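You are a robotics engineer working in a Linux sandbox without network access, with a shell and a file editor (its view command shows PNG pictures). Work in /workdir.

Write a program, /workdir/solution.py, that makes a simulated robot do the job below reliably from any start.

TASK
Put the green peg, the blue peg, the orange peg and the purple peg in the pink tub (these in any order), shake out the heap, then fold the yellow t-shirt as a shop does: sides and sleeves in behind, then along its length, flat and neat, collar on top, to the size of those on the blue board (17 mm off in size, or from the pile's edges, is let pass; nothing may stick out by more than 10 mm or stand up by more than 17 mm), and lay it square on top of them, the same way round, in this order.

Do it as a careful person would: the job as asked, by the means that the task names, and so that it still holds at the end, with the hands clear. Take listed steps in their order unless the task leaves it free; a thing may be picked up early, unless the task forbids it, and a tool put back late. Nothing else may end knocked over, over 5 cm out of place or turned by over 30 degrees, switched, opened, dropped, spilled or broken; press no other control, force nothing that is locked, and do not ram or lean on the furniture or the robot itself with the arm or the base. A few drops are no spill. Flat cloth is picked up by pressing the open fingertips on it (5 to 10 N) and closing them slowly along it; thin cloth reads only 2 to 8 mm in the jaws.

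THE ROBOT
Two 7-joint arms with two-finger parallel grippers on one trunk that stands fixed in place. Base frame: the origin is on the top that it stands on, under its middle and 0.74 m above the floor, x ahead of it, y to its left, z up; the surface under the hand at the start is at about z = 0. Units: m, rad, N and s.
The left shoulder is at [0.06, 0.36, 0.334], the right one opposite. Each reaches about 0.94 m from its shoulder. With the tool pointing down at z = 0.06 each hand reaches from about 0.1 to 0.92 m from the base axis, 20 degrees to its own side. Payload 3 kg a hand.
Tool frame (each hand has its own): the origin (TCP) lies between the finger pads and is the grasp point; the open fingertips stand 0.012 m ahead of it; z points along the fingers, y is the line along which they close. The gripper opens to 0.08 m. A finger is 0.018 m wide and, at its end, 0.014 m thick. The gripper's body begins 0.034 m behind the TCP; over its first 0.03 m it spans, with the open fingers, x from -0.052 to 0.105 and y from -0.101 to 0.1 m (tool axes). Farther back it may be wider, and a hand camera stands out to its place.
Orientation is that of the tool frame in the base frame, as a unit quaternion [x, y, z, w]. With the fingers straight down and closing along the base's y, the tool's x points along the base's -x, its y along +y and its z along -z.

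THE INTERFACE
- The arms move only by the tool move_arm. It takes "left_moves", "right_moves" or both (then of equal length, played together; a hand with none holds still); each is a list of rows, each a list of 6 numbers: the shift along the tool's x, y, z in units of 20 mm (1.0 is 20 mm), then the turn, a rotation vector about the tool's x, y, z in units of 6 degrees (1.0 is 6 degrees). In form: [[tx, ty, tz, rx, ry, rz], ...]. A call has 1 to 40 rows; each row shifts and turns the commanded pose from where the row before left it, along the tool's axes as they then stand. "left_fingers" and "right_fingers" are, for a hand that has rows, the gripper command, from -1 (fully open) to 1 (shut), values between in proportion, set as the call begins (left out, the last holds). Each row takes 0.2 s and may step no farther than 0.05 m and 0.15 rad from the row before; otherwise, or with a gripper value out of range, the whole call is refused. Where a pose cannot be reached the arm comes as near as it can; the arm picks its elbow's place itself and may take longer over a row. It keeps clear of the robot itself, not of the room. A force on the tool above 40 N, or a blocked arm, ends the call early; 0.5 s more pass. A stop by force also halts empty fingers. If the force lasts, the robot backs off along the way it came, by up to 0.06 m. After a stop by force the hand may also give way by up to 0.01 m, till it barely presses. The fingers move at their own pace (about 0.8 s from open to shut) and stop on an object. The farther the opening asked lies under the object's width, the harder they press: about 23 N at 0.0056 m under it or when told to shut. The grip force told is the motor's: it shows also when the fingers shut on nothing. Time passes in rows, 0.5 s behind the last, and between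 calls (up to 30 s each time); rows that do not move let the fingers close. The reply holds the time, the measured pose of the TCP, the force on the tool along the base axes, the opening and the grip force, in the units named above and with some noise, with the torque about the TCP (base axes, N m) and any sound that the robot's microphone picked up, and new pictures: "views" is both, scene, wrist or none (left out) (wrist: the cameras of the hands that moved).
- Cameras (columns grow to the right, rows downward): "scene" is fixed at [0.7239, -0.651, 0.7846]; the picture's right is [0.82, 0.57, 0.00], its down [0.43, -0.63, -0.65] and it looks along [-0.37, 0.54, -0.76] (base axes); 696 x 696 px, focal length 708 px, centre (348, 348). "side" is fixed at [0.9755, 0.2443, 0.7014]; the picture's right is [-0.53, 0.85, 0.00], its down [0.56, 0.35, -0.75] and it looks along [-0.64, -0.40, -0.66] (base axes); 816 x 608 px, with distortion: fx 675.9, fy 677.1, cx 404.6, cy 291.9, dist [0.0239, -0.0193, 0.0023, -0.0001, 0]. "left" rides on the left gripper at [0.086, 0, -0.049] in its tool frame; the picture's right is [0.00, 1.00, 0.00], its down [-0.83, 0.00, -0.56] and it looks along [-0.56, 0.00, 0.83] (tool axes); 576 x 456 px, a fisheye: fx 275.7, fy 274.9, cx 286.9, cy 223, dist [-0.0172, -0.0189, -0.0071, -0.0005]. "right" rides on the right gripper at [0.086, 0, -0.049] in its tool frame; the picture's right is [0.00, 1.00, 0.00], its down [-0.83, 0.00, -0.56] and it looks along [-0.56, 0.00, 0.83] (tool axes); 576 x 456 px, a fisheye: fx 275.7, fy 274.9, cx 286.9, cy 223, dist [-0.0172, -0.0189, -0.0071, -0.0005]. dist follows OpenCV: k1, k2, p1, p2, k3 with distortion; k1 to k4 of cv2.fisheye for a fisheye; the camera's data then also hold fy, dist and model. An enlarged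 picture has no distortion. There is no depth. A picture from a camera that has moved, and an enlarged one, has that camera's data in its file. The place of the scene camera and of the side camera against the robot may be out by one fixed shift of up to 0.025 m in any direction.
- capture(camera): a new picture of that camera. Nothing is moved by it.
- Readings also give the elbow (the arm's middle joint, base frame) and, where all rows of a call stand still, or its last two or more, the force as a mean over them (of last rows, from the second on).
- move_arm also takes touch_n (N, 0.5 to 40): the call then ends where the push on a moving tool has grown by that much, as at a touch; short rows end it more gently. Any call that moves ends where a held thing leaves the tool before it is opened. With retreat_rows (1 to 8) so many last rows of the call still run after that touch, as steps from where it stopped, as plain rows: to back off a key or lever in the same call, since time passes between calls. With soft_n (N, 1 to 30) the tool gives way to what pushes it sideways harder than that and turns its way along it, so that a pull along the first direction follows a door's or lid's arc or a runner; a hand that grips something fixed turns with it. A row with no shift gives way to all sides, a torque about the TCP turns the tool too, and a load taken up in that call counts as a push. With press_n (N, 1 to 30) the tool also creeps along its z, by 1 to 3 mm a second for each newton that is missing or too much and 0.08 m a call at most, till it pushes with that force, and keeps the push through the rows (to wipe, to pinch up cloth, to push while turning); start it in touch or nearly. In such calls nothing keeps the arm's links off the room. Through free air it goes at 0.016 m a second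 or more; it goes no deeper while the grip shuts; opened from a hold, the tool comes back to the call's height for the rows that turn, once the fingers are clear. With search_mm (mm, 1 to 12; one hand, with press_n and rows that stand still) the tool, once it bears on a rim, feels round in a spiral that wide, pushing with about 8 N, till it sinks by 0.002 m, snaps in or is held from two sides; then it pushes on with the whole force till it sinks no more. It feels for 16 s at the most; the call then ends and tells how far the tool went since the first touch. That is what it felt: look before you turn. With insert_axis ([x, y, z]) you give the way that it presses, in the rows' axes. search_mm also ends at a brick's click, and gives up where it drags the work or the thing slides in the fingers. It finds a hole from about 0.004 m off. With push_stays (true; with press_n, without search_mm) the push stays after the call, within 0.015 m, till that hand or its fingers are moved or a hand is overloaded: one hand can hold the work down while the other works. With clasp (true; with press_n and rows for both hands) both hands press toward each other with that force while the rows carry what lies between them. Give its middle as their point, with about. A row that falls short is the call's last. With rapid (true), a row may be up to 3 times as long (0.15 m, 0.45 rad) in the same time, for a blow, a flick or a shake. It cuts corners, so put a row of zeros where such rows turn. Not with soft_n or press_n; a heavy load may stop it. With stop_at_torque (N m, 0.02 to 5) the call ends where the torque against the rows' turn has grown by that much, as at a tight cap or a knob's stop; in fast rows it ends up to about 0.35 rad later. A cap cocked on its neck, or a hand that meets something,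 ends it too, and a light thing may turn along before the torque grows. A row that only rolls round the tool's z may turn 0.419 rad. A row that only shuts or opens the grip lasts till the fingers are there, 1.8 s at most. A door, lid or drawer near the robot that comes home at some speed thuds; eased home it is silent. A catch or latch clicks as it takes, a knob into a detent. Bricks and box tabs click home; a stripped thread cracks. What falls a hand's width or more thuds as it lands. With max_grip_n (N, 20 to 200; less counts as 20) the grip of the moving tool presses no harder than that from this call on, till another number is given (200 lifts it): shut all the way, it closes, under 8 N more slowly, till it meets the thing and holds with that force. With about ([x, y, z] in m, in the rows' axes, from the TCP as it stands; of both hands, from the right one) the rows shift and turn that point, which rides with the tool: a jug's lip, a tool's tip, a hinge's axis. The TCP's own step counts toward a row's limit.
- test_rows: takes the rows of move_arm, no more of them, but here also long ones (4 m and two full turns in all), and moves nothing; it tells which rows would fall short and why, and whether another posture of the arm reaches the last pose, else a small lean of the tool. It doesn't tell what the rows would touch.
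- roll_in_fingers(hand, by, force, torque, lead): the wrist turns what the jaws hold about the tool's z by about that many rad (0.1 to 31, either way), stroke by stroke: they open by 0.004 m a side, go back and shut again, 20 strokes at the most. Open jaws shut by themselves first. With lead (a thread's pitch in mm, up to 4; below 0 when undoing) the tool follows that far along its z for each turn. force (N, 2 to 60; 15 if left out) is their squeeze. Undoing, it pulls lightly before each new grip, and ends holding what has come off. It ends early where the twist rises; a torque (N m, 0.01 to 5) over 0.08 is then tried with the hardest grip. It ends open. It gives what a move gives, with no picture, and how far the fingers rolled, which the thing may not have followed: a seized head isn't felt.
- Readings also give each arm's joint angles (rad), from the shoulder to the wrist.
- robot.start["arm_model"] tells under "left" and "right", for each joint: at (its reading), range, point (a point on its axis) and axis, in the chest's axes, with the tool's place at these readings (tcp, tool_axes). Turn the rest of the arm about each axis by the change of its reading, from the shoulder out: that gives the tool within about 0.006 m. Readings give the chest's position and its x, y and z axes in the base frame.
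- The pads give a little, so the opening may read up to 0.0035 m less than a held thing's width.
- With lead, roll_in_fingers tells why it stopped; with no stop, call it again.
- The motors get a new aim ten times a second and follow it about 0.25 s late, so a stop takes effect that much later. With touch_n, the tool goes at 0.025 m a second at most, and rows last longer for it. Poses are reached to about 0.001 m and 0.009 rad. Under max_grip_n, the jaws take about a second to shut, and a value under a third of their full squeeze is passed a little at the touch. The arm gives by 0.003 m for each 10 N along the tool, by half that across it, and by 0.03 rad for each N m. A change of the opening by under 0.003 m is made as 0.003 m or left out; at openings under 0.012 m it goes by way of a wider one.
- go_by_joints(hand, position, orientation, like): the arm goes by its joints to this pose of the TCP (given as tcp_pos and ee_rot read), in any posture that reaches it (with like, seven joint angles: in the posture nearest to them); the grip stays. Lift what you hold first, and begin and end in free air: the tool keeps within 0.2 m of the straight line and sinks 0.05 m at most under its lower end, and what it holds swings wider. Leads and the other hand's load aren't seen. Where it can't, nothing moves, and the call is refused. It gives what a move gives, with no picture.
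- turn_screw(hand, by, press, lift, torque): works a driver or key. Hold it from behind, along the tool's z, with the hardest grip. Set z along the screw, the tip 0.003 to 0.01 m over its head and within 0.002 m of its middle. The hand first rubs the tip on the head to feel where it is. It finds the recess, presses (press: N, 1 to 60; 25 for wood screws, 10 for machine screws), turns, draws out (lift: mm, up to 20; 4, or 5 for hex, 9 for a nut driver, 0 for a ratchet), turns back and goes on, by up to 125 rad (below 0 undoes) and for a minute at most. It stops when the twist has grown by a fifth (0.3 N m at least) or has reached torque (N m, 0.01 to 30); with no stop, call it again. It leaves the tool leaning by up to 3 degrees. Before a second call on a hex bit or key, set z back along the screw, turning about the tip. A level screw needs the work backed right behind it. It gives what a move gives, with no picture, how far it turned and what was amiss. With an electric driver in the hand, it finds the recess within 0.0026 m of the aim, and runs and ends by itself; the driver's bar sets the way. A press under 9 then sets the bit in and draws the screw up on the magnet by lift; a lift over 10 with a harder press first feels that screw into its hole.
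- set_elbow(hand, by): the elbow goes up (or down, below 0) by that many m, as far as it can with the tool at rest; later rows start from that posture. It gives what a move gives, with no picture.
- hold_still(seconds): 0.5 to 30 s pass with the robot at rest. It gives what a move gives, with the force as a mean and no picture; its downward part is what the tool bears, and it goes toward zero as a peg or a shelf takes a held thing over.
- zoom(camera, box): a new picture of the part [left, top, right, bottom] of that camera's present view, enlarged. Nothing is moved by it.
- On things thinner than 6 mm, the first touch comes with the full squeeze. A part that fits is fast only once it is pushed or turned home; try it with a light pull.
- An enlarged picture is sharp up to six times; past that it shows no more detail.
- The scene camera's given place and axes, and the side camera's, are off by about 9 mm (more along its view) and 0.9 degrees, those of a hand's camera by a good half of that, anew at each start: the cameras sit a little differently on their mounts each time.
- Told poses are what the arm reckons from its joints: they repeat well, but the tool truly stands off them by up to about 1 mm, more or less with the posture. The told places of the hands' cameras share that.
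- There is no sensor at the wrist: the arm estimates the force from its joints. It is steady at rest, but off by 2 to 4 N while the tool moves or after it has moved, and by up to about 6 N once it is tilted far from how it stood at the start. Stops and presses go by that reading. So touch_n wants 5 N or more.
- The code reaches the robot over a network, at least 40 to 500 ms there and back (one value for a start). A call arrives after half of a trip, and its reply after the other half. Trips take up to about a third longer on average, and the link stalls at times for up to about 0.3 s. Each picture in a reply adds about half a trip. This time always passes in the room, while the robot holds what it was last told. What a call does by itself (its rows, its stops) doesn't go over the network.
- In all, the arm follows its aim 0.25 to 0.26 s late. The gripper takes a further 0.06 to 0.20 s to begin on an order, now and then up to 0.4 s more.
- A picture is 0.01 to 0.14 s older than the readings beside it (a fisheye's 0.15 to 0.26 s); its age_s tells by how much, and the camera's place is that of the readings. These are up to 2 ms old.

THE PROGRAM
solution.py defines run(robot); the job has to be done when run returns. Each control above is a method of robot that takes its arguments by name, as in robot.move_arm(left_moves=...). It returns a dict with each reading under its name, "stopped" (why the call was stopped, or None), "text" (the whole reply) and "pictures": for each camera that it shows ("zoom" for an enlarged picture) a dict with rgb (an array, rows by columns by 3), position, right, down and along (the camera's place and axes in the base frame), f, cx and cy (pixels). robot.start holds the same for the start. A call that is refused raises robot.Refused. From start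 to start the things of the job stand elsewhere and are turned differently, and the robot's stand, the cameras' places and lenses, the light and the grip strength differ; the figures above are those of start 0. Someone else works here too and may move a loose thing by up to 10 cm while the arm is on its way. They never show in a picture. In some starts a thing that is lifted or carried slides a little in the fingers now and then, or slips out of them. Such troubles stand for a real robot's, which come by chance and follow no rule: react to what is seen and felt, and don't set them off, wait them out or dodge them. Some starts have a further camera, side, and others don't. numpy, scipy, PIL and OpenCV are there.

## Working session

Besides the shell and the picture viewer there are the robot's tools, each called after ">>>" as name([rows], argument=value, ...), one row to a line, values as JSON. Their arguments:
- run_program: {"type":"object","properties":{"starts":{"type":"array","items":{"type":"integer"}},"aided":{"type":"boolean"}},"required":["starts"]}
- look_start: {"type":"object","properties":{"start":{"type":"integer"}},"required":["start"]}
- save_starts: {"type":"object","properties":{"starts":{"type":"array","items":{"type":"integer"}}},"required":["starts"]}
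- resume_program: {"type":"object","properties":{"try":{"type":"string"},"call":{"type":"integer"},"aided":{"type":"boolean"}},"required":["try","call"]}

Start 0 reads:
time: 0.0
left_tcp_pos: [0.5729, 0.0315, 0.2732]
left_ee_rot: [-0.001, 1.0, 0.0, 0.0]
left_force: [0.0, 0.0, 0.0]
left_torque: [0.0, 0.0, 0.0]
left_finger_gap: 0.0801
left_grip_force: 0.1
left_joint angles: [0.489, 0.239, 0.087, 1.913, -0.024, 0.991, 0.588]
left_elbow: [0.193, 0.281, 0.6219]
right_tcp_pos: [0.3911, -0.3476, 0.2964]
right_ee_rot: [0.0, 1.0, 0.0, 0.0]
right_force: [0.0, 0.0, 0.0]
right_torque: [0.0, 0.0, 0.0]
right_finger_gap: 0.0801
right_grip_force: 0.0
right_joint angles: [-0.031, -0.656, 0.068, 2.779, 0.047, 1.019, -0.003]
right_elbow: [-0.067, -0.35, 0.635]
chest position: [0.0001, 0.0001, 0.3341]
chest axes: [[1.0, 0.0004, 0.0], [-0.0004, 1.0, 0.0], [0.0, 0.0, 1.0]]
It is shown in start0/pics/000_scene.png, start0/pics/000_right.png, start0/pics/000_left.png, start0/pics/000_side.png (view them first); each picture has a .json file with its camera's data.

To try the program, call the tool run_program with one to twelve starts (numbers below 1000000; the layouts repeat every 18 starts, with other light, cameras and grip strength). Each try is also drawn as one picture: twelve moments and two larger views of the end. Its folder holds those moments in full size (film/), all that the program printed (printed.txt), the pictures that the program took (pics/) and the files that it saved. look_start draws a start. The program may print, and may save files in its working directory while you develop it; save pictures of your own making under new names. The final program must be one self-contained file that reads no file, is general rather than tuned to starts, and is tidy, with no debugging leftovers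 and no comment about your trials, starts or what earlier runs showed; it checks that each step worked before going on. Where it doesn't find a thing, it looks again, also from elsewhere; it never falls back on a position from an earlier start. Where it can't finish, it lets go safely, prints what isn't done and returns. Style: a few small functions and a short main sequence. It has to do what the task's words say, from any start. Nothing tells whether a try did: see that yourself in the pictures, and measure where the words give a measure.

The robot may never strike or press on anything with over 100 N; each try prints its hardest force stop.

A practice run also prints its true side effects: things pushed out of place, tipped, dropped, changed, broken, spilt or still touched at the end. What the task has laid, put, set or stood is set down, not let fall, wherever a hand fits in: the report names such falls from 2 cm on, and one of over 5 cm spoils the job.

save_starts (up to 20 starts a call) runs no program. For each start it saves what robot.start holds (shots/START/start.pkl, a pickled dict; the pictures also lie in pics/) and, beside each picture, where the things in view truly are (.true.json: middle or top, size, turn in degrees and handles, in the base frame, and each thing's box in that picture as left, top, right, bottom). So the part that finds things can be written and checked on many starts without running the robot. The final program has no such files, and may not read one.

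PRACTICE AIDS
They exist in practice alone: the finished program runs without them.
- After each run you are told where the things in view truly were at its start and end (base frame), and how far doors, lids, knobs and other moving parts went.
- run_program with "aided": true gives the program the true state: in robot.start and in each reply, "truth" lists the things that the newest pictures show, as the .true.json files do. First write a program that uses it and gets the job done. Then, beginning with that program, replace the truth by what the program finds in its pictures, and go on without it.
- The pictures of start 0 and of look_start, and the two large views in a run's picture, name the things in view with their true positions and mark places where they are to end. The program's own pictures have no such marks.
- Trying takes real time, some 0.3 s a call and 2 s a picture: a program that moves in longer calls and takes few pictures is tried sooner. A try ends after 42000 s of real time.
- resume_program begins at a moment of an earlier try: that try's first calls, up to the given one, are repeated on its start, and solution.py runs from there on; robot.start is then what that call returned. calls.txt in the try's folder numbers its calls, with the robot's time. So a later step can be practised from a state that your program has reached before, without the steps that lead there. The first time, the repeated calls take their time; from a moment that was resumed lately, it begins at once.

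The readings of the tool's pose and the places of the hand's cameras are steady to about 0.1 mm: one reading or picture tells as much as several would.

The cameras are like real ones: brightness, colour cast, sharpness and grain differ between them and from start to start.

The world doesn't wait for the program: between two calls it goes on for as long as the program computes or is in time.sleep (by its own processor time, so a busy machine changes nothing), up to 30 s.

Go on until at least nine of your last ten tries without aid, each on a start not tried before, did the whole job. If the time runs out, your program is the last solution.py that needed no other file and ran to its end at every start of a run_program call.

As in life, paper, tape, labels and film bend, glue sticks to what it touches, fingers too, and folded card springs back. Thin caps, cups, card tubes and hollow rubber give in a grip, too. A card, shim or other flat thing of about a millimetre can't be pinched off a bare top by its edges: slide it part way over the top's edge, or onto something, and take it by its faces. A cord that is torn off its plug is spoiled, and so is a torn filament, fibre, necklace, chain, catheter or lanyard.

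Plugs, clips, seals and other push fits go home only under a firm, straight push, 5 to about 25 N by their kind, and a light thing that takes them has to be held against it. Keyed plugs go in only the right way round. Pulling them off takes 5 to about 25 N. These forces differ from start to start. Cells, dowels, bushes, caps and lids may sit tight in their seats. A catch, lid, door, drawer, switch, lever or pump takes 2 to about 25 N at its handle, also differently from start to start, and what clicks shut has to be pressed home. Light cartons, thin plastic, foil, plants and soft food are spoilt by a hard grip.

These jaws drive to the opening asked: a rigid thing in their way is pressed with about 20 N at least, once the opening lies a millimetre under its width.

```bash
cd /workdir; ls -laR . | head -50; cat start0/pics/*.json; nproc; free -g; python3 -c "import cv2, scipy, numpy; print(cv2.__version__, scipy.__version__, numpy.__version__)"; pip list 2>/dev/null
```

```text
.:
total 16
drwxr-xr-x  4 agent agent 4096 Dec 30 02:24 .
drwxr-xr-x 22 root  root  4096 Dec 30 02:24 ..
drwxr-xr-x  2 agent agent 4096 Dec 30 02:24 pics
drwxr-xr-x  3 agent agent 4096 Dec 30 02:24 start0

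./pics:
total 8
drwxr-xr-x 2 agent agent 4096 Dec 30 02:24 .
drwxr-xr-x 4 agent agent 4096 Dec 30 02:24 ..

./start0:
total 12
drwxr-xr-x 3 agent agent 4096 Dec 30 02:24 .
drwxr-xr-x 4 agent agent 4096 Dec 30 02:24 ..
drwxr-xr-x 2 agent agent 4096 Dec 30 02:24 pics

./start0/pics:
total 2136
drwxr-xr-x 2 agent agent   4096 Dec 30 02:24 .
drwxr-xr-x 3 agent agent   4096 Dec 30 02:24 ..
-rw-r--r-- 1 agent agent    273 Jan  1  1970 000_left.json
-rw-r--r-- 1 agent agent 341711 Jan  1  1970 000_left.png
-rw-r--r-- 1 agent agent    273 Jan  1  1970 000_right.json
-rw-r--r-- 1 agent agent 408380 Jan  1  1970 000_right.png
-rw-r--r-- 1 agent agent    194 Jan  1  1970 000_scene.json
-rw-r--r-- 1 agent agent 795924 Jan  1  1970 000_scene.png
-rw-r--r-- 1 agent agent    277 Jan  1  1970 000_side.json
-rw-r--r-- 1 agent agent 608488 Jan  1  1970 000_side.png
{"position": [0.4879, 0.0309, 0.3227], "right": [-0.0016, 1.0, -0.0003], "down": [0.826, 0.0015, 0.5636], "along": [0.5636, 0.0007, -0.826], "f": 275.7, "cx": 286.9, "cy": 223.0, "fy": 274.9, "dist": [-0.0172, -0.0189, -0.0071, -0.0005], "model": "fisheye", "age_s": 0.167}{"position": [0.3057, -0.3477, 0.3459], "right": [-0.001, 1.0, -0.001], "down": [0.8258, 0.0014, 0.564], "along": [0.564, -0.0003, -0.8258], "f": 275.7, "cx": 286.9, "cy": 223.0, "fy": 274.9, "dist": [-0.0172, -0.0189, -0.0071, -0.0005], "model": "fisheye", "age_s": 0.196}{"position": [0.7239, -0.651, 0.7846], "right": [0.8248, 0.5655, 0.0], "down": [0.43, -0.6272, -0.6494], "along": [-0.3672, 0.5356, -0.7605], "f": 708.5, "cx": 348.0, "cy": 348.0, "age_s": 0.03}{"position": [0.9755, 0.2443, 0.7014], "right": [-0.5306, 0.8476, 0.0], "down": [0.5571, 0.3487, -0.7537], "along": [-0.6389, -0.3999, -0.6572], "f": 675.9, "cx": 404.6, "cy": 291.9, "fy": 677.1, "dist":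 [0.0239, -0.0193, 0.0023, -0.0001, 0], "model": "radial", "age_s": 0.053}2
               total        used        free      shared  buff/cache   available
Mem:               3           0           3           0           0           3
Swap:              0           0           0
4.12.0 1.16.1 2.3.5
```

View /workdir/start0/pics/000_scene.png

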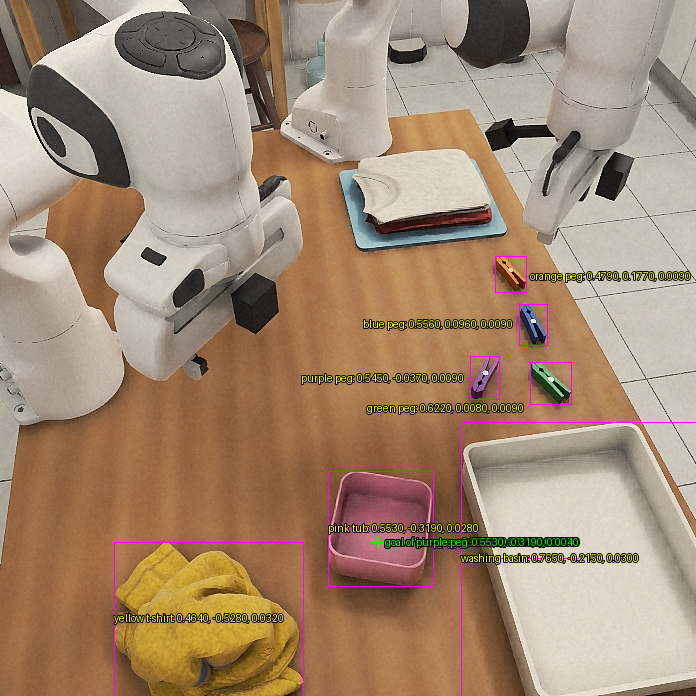

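View /workdir/start0/pics/000_side.png

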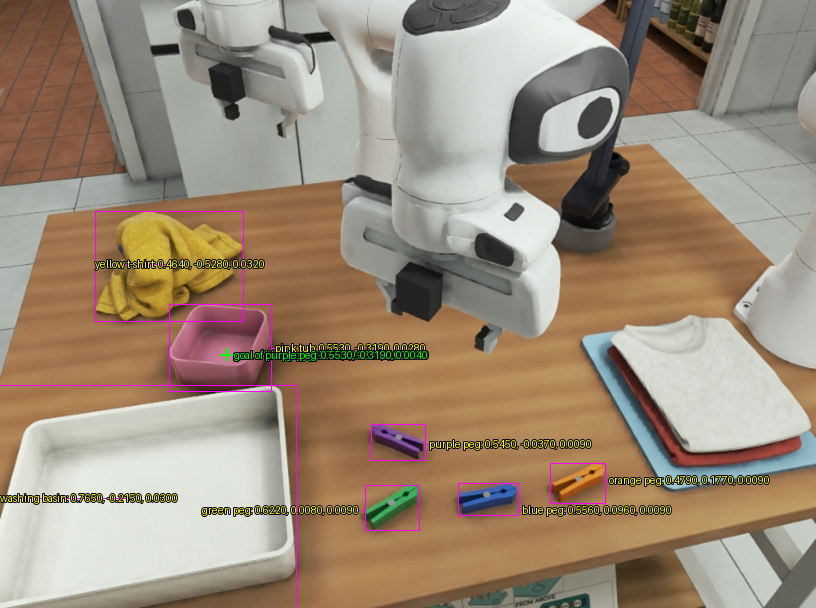

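View /workdir/start0/pics/000_left.png

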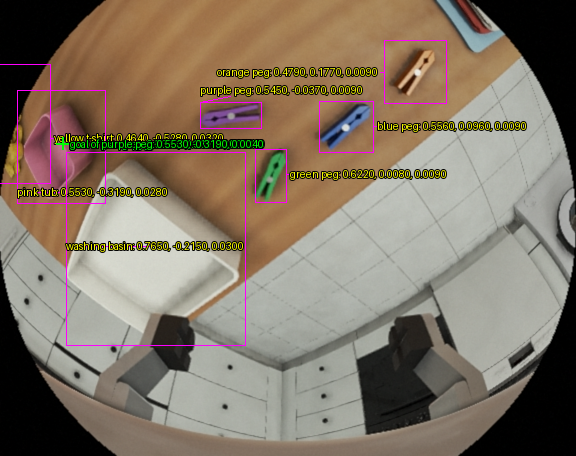

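View /workdir/start0/pics/000_right.png

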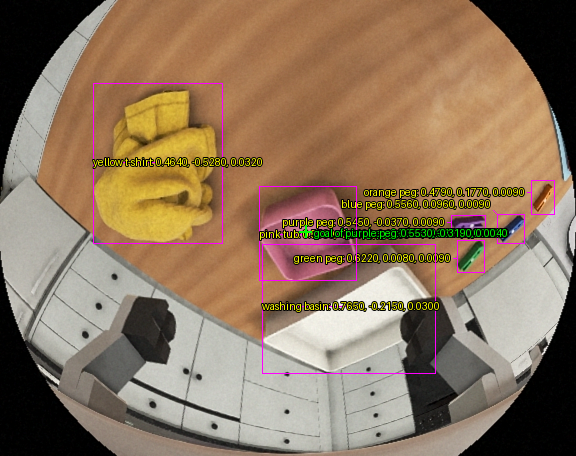

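>>> save_starts(starts=[0,1,2,3,4,5,6,7,8,9,10,11,12,13,14,15,16,17])

```text
shots/0: start.pkl, pics/000_scene.true.json, pics/000_right.true.json, pics/000_left.true.json, pics/000_side.true.json
shots/1: start.pkl, pics/000_scene.true.json, pics/000_right.true.json, pics/000_left.true.json, pics/000_side.true.json
shots/2: start.pkl, pics/000_scene.true.json, pics/000_right.true.json, pics/000_left.true.json, pics/000_side.true.json
shots/3: start.pkl, pics/000_scene.true.json, pics/000_right.true.json, pics/000_left.true.json, pics/000_side.true.json
shots/4: start.pkl, pics/000_scene.true.json, pics/000_right.true.json, pics/000_left.true.json, pics/000_side.true.json
shots/5: start.pkl, pics/000_scene.true.json, pics/000_right.true.json, pics/000_left.true.json, pics/000_side.true.json
shots/6: start.pkl, pics/000_scene.true.json, pics/000_right.true.json, pics/000_left.true.json, pics/000_side.true.json
shots/7: start.pkl, pics/000_scene.true.json, pics/000_right.true.json, pics/000_left.true.json, pics/000_side.true.json
shots/8: start.pkl, pics/000_scene.true.json, pics/000_right.true.json, pics/000_left.true.json, pics/000_side.true.json
shots/9: start.pkl, pics/000_scene.true.json, pics/000_right.true.json, pics/000_left.true.json, pics/000_side.true.json
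shots/10: start.pkl, pics/000_scene.true.json, pics/000_right.true.json, pics/000_left.true.json, pics/000_side.true.json
shots/11: start.pkl, pics/000_scene.true.json, pics/000_right.true.json, pics/000_left.true.json, pics/000_side.true.json
shots/12: start.pkl, pics/000_scene.true.json, pics/000_right.true.json, pics/000_left.true.json, pics/000_side.true.json
shots/13: start.pkl, pics/000_scene.true.json, pics/000_right.true.json, pics/000_left.true.json, pics/000_side.true.json
shots/14: start.pkl, pics/000_scene.true.json, pics/000_right.true.json, pics/000_left.true.json, pics/000_side.true.json
shots/15: start.pkl, pics/000_scene.true.json, pics/000_right.true.json, pics/000_left.true.json, pics/000_side.true.json
shots/16: start.pkl, pics/000_scene.true.json, pics/000_right.true.json, pics/000_left.true.json, pics/000_side.true.json
shots/17: start.pkl, pics/000_scene.true.json, pics/000_right.true.json, pics/000_left.true.json, pics/000_side.true.json
```

```bash
cd /workdir; ls -R shots/0; cat shots/0/pics/000_scene.true.json; echo; python3 -c "
import pickle
s=pickle.load(open('shots/0/start.pkl','rb'))
for k,v in s.items():
    if k=='pictures':
        for c,p in v.items(): print(c,{a:(b if a!='rgb' else b.shape) for a,b in p.items()})
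    else: print(k,repr(v))
"
```

```text
shots/0:
pics
start.pkl

shots/0/pics:
000_left.json
000_left.png
000_left.true.json
000_right.json
000_right.png
000_right.true.json
000_scene.json
000_scene.png
000_scene.true.json
000_side.json
000_side.png
000_side.true.json
{"time_s": 0.0, "things": [{"name": "green peg", "centre": [0.622, 0.008, 0.009], "size": [0.068, 0.018, 0.017], "yaw": 157.0, "tilt": 0, "foot_top_z": [0.0, 0.017], "box": [530, 362, 571, 404]}, {"name": "tub", "top": [0.553, -0.319, 0.004], "size": [0.104, 0.104], "yaw": 114.0}, {"name": "blue peg", "centre": [0.556, 0.096, 0.009], "size": [0.068, 0.018, 0.017], "yaw": 135.0, "tilt": 0, "foot_top_z": [0.0, 0.017], "box": [519, 304, 547, 345]}, {"name": "orange peg", "centre": [0.479, 0.177, 0.009], "size": [0.068, 0.018, 0.017], "yaw": 149.0, "tilt": 0, "foot_top_z": [0.0, 0.017], "box": [495, 256, 526, 292]}, {"name": "purple peg", "centre": [0.545, -0.037, 0.009], "size": [0.068, 0.018, 0.017], "yaw": -84.0, "tilt": 0, "foot_top_z": [0.0, 0.017], "box": [470, 356, 499, 399]}, {"name": "yellow t-shirt", "centre": [0.464, -0.528, 0.032], "corners": [[0.573, -0.501, 0.004], [0.35, -0.468, 0.009], [0.359, -0.559, 0.002], [0.582, -0.558, 0.003]], "top_z": 0.111, "own_corners": [[0.522, -0.473, 0.001], [0.471, -0.526, 0.001], [0.362, -0.484, 0.001], [0.555, -0.551, 0.001]], "lies_open": 0.21, "neck": [0.385, -0.565, 0.005], "box": [114, 542, 303, 696]}, {"name": "pink tub", "centre": [0.553, -0.319, 0.028], "size": [0.11, 0.11, 0.055], "yaw": 114.0, "tilt": 0, "foot_top_z": [0.0, 0.055], "box": [328, 471, 433, 586]}, {"name": "washing basin", "centre": [0.765, -0.215, 0.03], "size": [0.29, 0.22, 0.06], "yaw": 133.0, "tilt": 0, "foot_top_z": [0.0, 0.06], "box": [461, 422, 696, 696]}]}
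stopped None
text 'time: 0.0\nleft_tcp_pos: [0.5729, 0.0315, 0.2732]\nleft_ee_rot: [-0.001, 1.0, 0.0, 0.0]\nleft_force: [0.0, 0.0, 0.0]\nleft_torque: [0.0, 0.0, 0.0]\nleft_finger_gap: 0.0801\nleft_grip_force: 0.1\nleft_joint angles: [0.489, 0.239, 0.087, 1.913, -0.024, 0.991, 0.588]\nleft_elbow: [0.193, 0.281, 0.6219]\nright_tcp_pos: [0.3911, -0.3476, 0.2964]\nright_ee_rot: [0.0, 1.0, 0.0, 0.0]\nright_force: [0.0, 0.0, 0.0]\nright_torque: [0.0, 0.0, 0.0]\nright_finger_gap: 0.0801\nright_grip_force: 0.0\nright_joint angles: [-0.031, -0.656, 0.068, 2.779, 0.047, 1.019, -0.003]\nright_elbow: [-0.067, -0.35, 0.635]\nchest position: [0.0001, 0.0001, 0.3341]\nchest axes: [[1.0, 0.0004, 0.0], [-0.0004, 1.0, 0.0], [0.0, 0.0, 1.0]]'
time 0.0
left_tcp_pos [0.5729, 0.0315, 0.2732]
left_ee_rot [-0.001, 1.0, 0.0, 0.0]
left_force [0.0, 0.0, 0.0]
left_torque [0.0, 0.0, 0.0]
left_finger_gap 0.0801
left_grip_force 0.1
left_joint angles [0.489, 0.239, 0.087, 1.913, -0.024, 0.991, 0.588]
left_elbow [0.193, 0.281, 0.6219]
right_tcp_pos [0.3911, -0.3476, 0.2964]
right_ee_rot [0.0, 1.0, 0.0, 0.0]
right_force [0.0, 0.0, 0.0]
right_torque [0.0, 0.0, 0.0]
right_finger_gap 0.0801
right_grip_force 0.0
right_joint angles [-0.031, -0.656, 0.068, 2.779, 0.047, 1.019, -0.003]
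right_elbow [-0.067, -0.35, 0.635]
chest position [0.0001, 0.0001, 0.3341]
chest axes [[1.0, 0.0004, 0.0], [-0.0004, 1.0, 0.0], [0.0, 0.0, 1.0]]
scene {'position': array([ 0.7239, -0.651 ,  0.7846]), 'right': array([0.8248, 0.5655, 0.    ]), 'down': array([ 0.43  , -0.6272, -0.6494]), 'along': array([-0.3672,  0.5356, -0.7605]), 'f': 708.5, 'cx': 348.0, 'cy': 348.0, 'age_s': 0.03, 'rgb': (696, 696, 3)}
right {'position': array([ 0.3057, -0.3477,  0.3459]), 'right': array([-0.001,  1.   , -0.001]), 'down': array([0.8258, 0.0014, 0.564 ]), 'along': array([ 5.640e-01, -3.000e-04, -8.258e-01]), 'f': 275.7, 'cx': 286.9, 'cy': 223.0, 'fy': 274.9, 'dist': array([-0.0172, -0.0189, -0.0071, -0.0005]), 'model': 'fisheye', 'age_s': 0.196, 'rgb': (456, 576, 3)}
left {'position': array([0.4879, 0.0309, 0.3227]), 'right': array([-1.6e-03,  1.0e+00, -3.0e-04]), 'down': array([0.826 , 0.0015, 0.5636]), 'along': array([ 5.636e-01,  7.000e-04, -8.260e-01]), 'f': 275.7, 'cx': 286.9, 'cy': 223.0, 'fy': 274.9, 'dist': array([-0.0172, -0.0189, -0.0071, -0.0005]), 'model': 'fisheye', 'age_s': 0.167, 'rgb': (456, 576, 3)}
side {'position': array([0.9755, 0.2443, 0.7014]), 'right': array([-0.5306,  0.8476,  0.    ]), 'down': array([ 0.5571,  0.3487, -0.7537]), 'along': array([-0.6389, -0.3999, -0.6572]), 'f': 675.9, 'cx': 404.6, 'cy': 291.9, 'fy': 677.1, 'dist': array([ 0.0239, -0.0193,  0.0023, -0.0001,  0.    ]), 'model': 'radial', 'age_s': 0.053, 'rgb': (608, 816, 3)}
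arm_model {'left': {'at': [0.48799, 0.23928, 0.08762, 1.91218, -0.02496, 0.991, 0.58783], 'range': [[-2.86234, 2.86234], [-1.72788, 1.72788], [-2.86234, 2.86234], [0.10472, 3.03687], [-2.86234, 2.86234], [-0.57596, 3.12414], [-3.64774, 2.07694]], 'point': [[0.06, 0.36, 0.0], [0.06, 0.36, 0.0], [0.1262, 0.3249, 0.307], [0.1933, 0.2811, 0.2875], [0.4996, 0.0799, 0.1462], [0.4996, 0.0799, 0.1462], [0.5729, 0.0311, 0.0393]], 'axis': [[0.0, 0.0, -1.0], [0.4689, 0.8833, 0.0], [-0.2094, 0.1111, -0.9715], [0.5422, 0.84, -0.0207], [-0.6967, 0.4632, 0.5477], [0.5537, 0.8327, 0.0001], [-0.0002, 0.0001, 1.0]], 'slides': [False, False, False, False, False, False, False], 'tcp': [0.5729, 0.0311, -0.0607], 'tool_axes': [[-1.0, -0.001, -0.0002], [-0.001, 1.0, -0.0001], [0.0002, -0.0001, -1.0]]}, 'right': {'at': [-0.03142, -0.65642, 0.06824, 2.77839, 0.048, 1.01892, -0.00279], 'range': [[-2.86234, 2.86234], [-1.72788, 1.72788], [-2.86234, 2.86234], [0.10472, 3.03687], [-2.86234, 2.86234], [-0.57596, 3.12414], [-3.64774, 2.07694]], 'point': [[0.06, -0.36, 0.0], [0.06, -0.36, 0.0], [-0.1328, -0.354, 0.2504], [-0.0674, -0.3504, 0.3006], [0.3028, -0.3474, 0.1695], [0.3028, -0.3474, 0.1695], [0.3908, -0.3477, 0.0625]], 'axis': [[0.0, 0.0, 1.0], [0.0314, 0.9995, 0.0], [-0.61, 0.0191, 0.7922], [-0.0228, 0.9989, -0.0416], [0.8516, -0.0025, -0.5241], [0.0024, 1.0, -0.0008], [0.0002, -0.0008, -1.0]], 'slides': [False, False, False, False, False, False, False], 'tcp': [0.3909, -0.3478, -0.0375], 'tool_axes': [[-1.0, -0.0004, -0.0002], [-0.0004, 1.0, -0.0008], [0.0002, -0.0008, -1.0]]}}
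```

```bash
cd /workdir; mkdir -p dev/v; python3 -c "
import pickle,cv2,numpy as np
for g in range(3):
    ims=[]
    for i in range(g*6,g*6+6):
        s=pickle.load(open(f'shots/{i}/start.pkl','rb'))
        print(i,list(s['pictures']), {k:(v['rgb'].shape, np.round(v['position'],2).tolist()) for k,v in s['pictures'].items() if k in('scene','side')})
        im=cv2.resize(np.ascontiguousarray(s['pictures']['scene']['rgb'][...,::-1]),(640,640))
        cv2.putText(im,str(i),(10,30),0,1,(0,0,255),2)
        ims.append(im)
    cv2.imwrite(f'dev/v/scenes{g}.jpg',np.vstack([np.hstack(ims[:3]),np.hstack(ims[3:])]))
"
```

```text
0 ['scene', 'right', 'left', 'side'] {'scene': ((696, 696, 3), [0.72, -0.65, 0.78]), 'side': ((608, 816, 3), [0.98, 0.24, 0.7])}
1 ['scene', 'right', 'left', 'side'] {'scene': ((696, 696, 3), [0.18, -0.83, 0.64]), 'side': ((608, 816, 3), [1.19, -0.79, 0.82])}
2 ['scene', 'right', 'left', 'side'] {'scene': ((696, 696, 3), [1.02, -0.51, 0.66]), 'side': ((608, 816, 3), [0.94, 0.75, 0.84])}
3 ['scene', 'right', 'left', 'side'] {'scene': ((696, 696, 3), [1.19, 0.37, 0.91]), 'side': ((608, 816, 3), [-0.1, -0.84, 0.62])}
4 ['scene', 'right', 'left', 'side'] {'scene': ((696, 696, 3), [0.82, -0.79, 0.63]), 'side': ((608, 816, 3), [0.53, -0.86, 1.21])}
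5 ['scene', 'right', 'left', 'side'] {'scene': ((696, 696, 3), [1.1, 0.02, 0.65]), 'side': ((608, 816, 3), [0.36, 0.82, 0.61])}
6 ['scene', 'right', 'left', 'side'] {'scene': ((696, 696, 3), [1.08, -0.02, 0.72]), 'side': ((608, 816, 3), [-0.01, -0.68, 0.72])}
7 ['scene', 'right', 'left', 'side'] {'scene': ((696, 696, 3), [0.98, 0.47, 1.07]), 'side': ((608, 816, 3), [0.98, -0.71, 1.07])}
8 ['scene', 'right', 'left', 'side'] {'scene': ((696, 696, 3), [1.1, -0.05, 0.67]), 'side': ((608, 816, 3), [-0.08, -0.78, 0.67])}
9 ['scene', 'right', 'left', 'side'] {'scene': ((696, 696, 3), [1.16, -0.1, 0.61]), 'side': ((608, 816, 3), [0.91, 0.43, 0.61])}
10 ['scene', 'right', 'left', 'side'] {'scene': ((696, 696, 3), [1.05, 0.23, 0.64]), 'side': ((608, 816, 3), [0.75, -0.77, 0.63])}
11 ['scene', 'right', 'left', 'side'] {'scene': ((696, 696, 3), [0.18, -0.81, 0.61]), 'side': ((608, 816, 3), [1.16, 0.55, 0.81])}
12 ['scene', 'right', 'left', 'side'] {'scene': ((696, 696, 3), [0.9, -0.68, 0.61]), 'side': ((608, 816, 3), [0.92, -0.16, 0.87])}
13 ['scene', 'right', 'left', 'side'] {'scene': ((696, 696, 3), [1.33, 0.16, 0.93]), 'side': ((608, 816, 3), [1.03, -0.87, 0.93])}
14 ['scene', 'right', 'left', 'side'] {'scene': ((696, 696, 3), [1.25, -1.13, 1.17]), 'side': ((608, 816, 3), [0.71, -0.57, 0.9])}
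15 ['scene', 'right', 'left', 'side'] {'scene': ((696, 696, 3), [0.99, -0.72, 1.14]), 'side': ((608, 816, 3), [1.51, -0.17, 1.44])}
16 ['scene', 'right', 'left', 'side'] {'scene': ((696, 696, 3), [1.44, 0.29, 0.67]), 'side': ((608, 816, 3), [0.29, -0.86, 0.67])}
17 ['scene', 'right', 'left', 'side'] {'scene': ((696, 696, 3), [0.73, 0.36, 0.82]), 'side': ((608, 816, 3), [0.98, -0.27, 0.83])}
```

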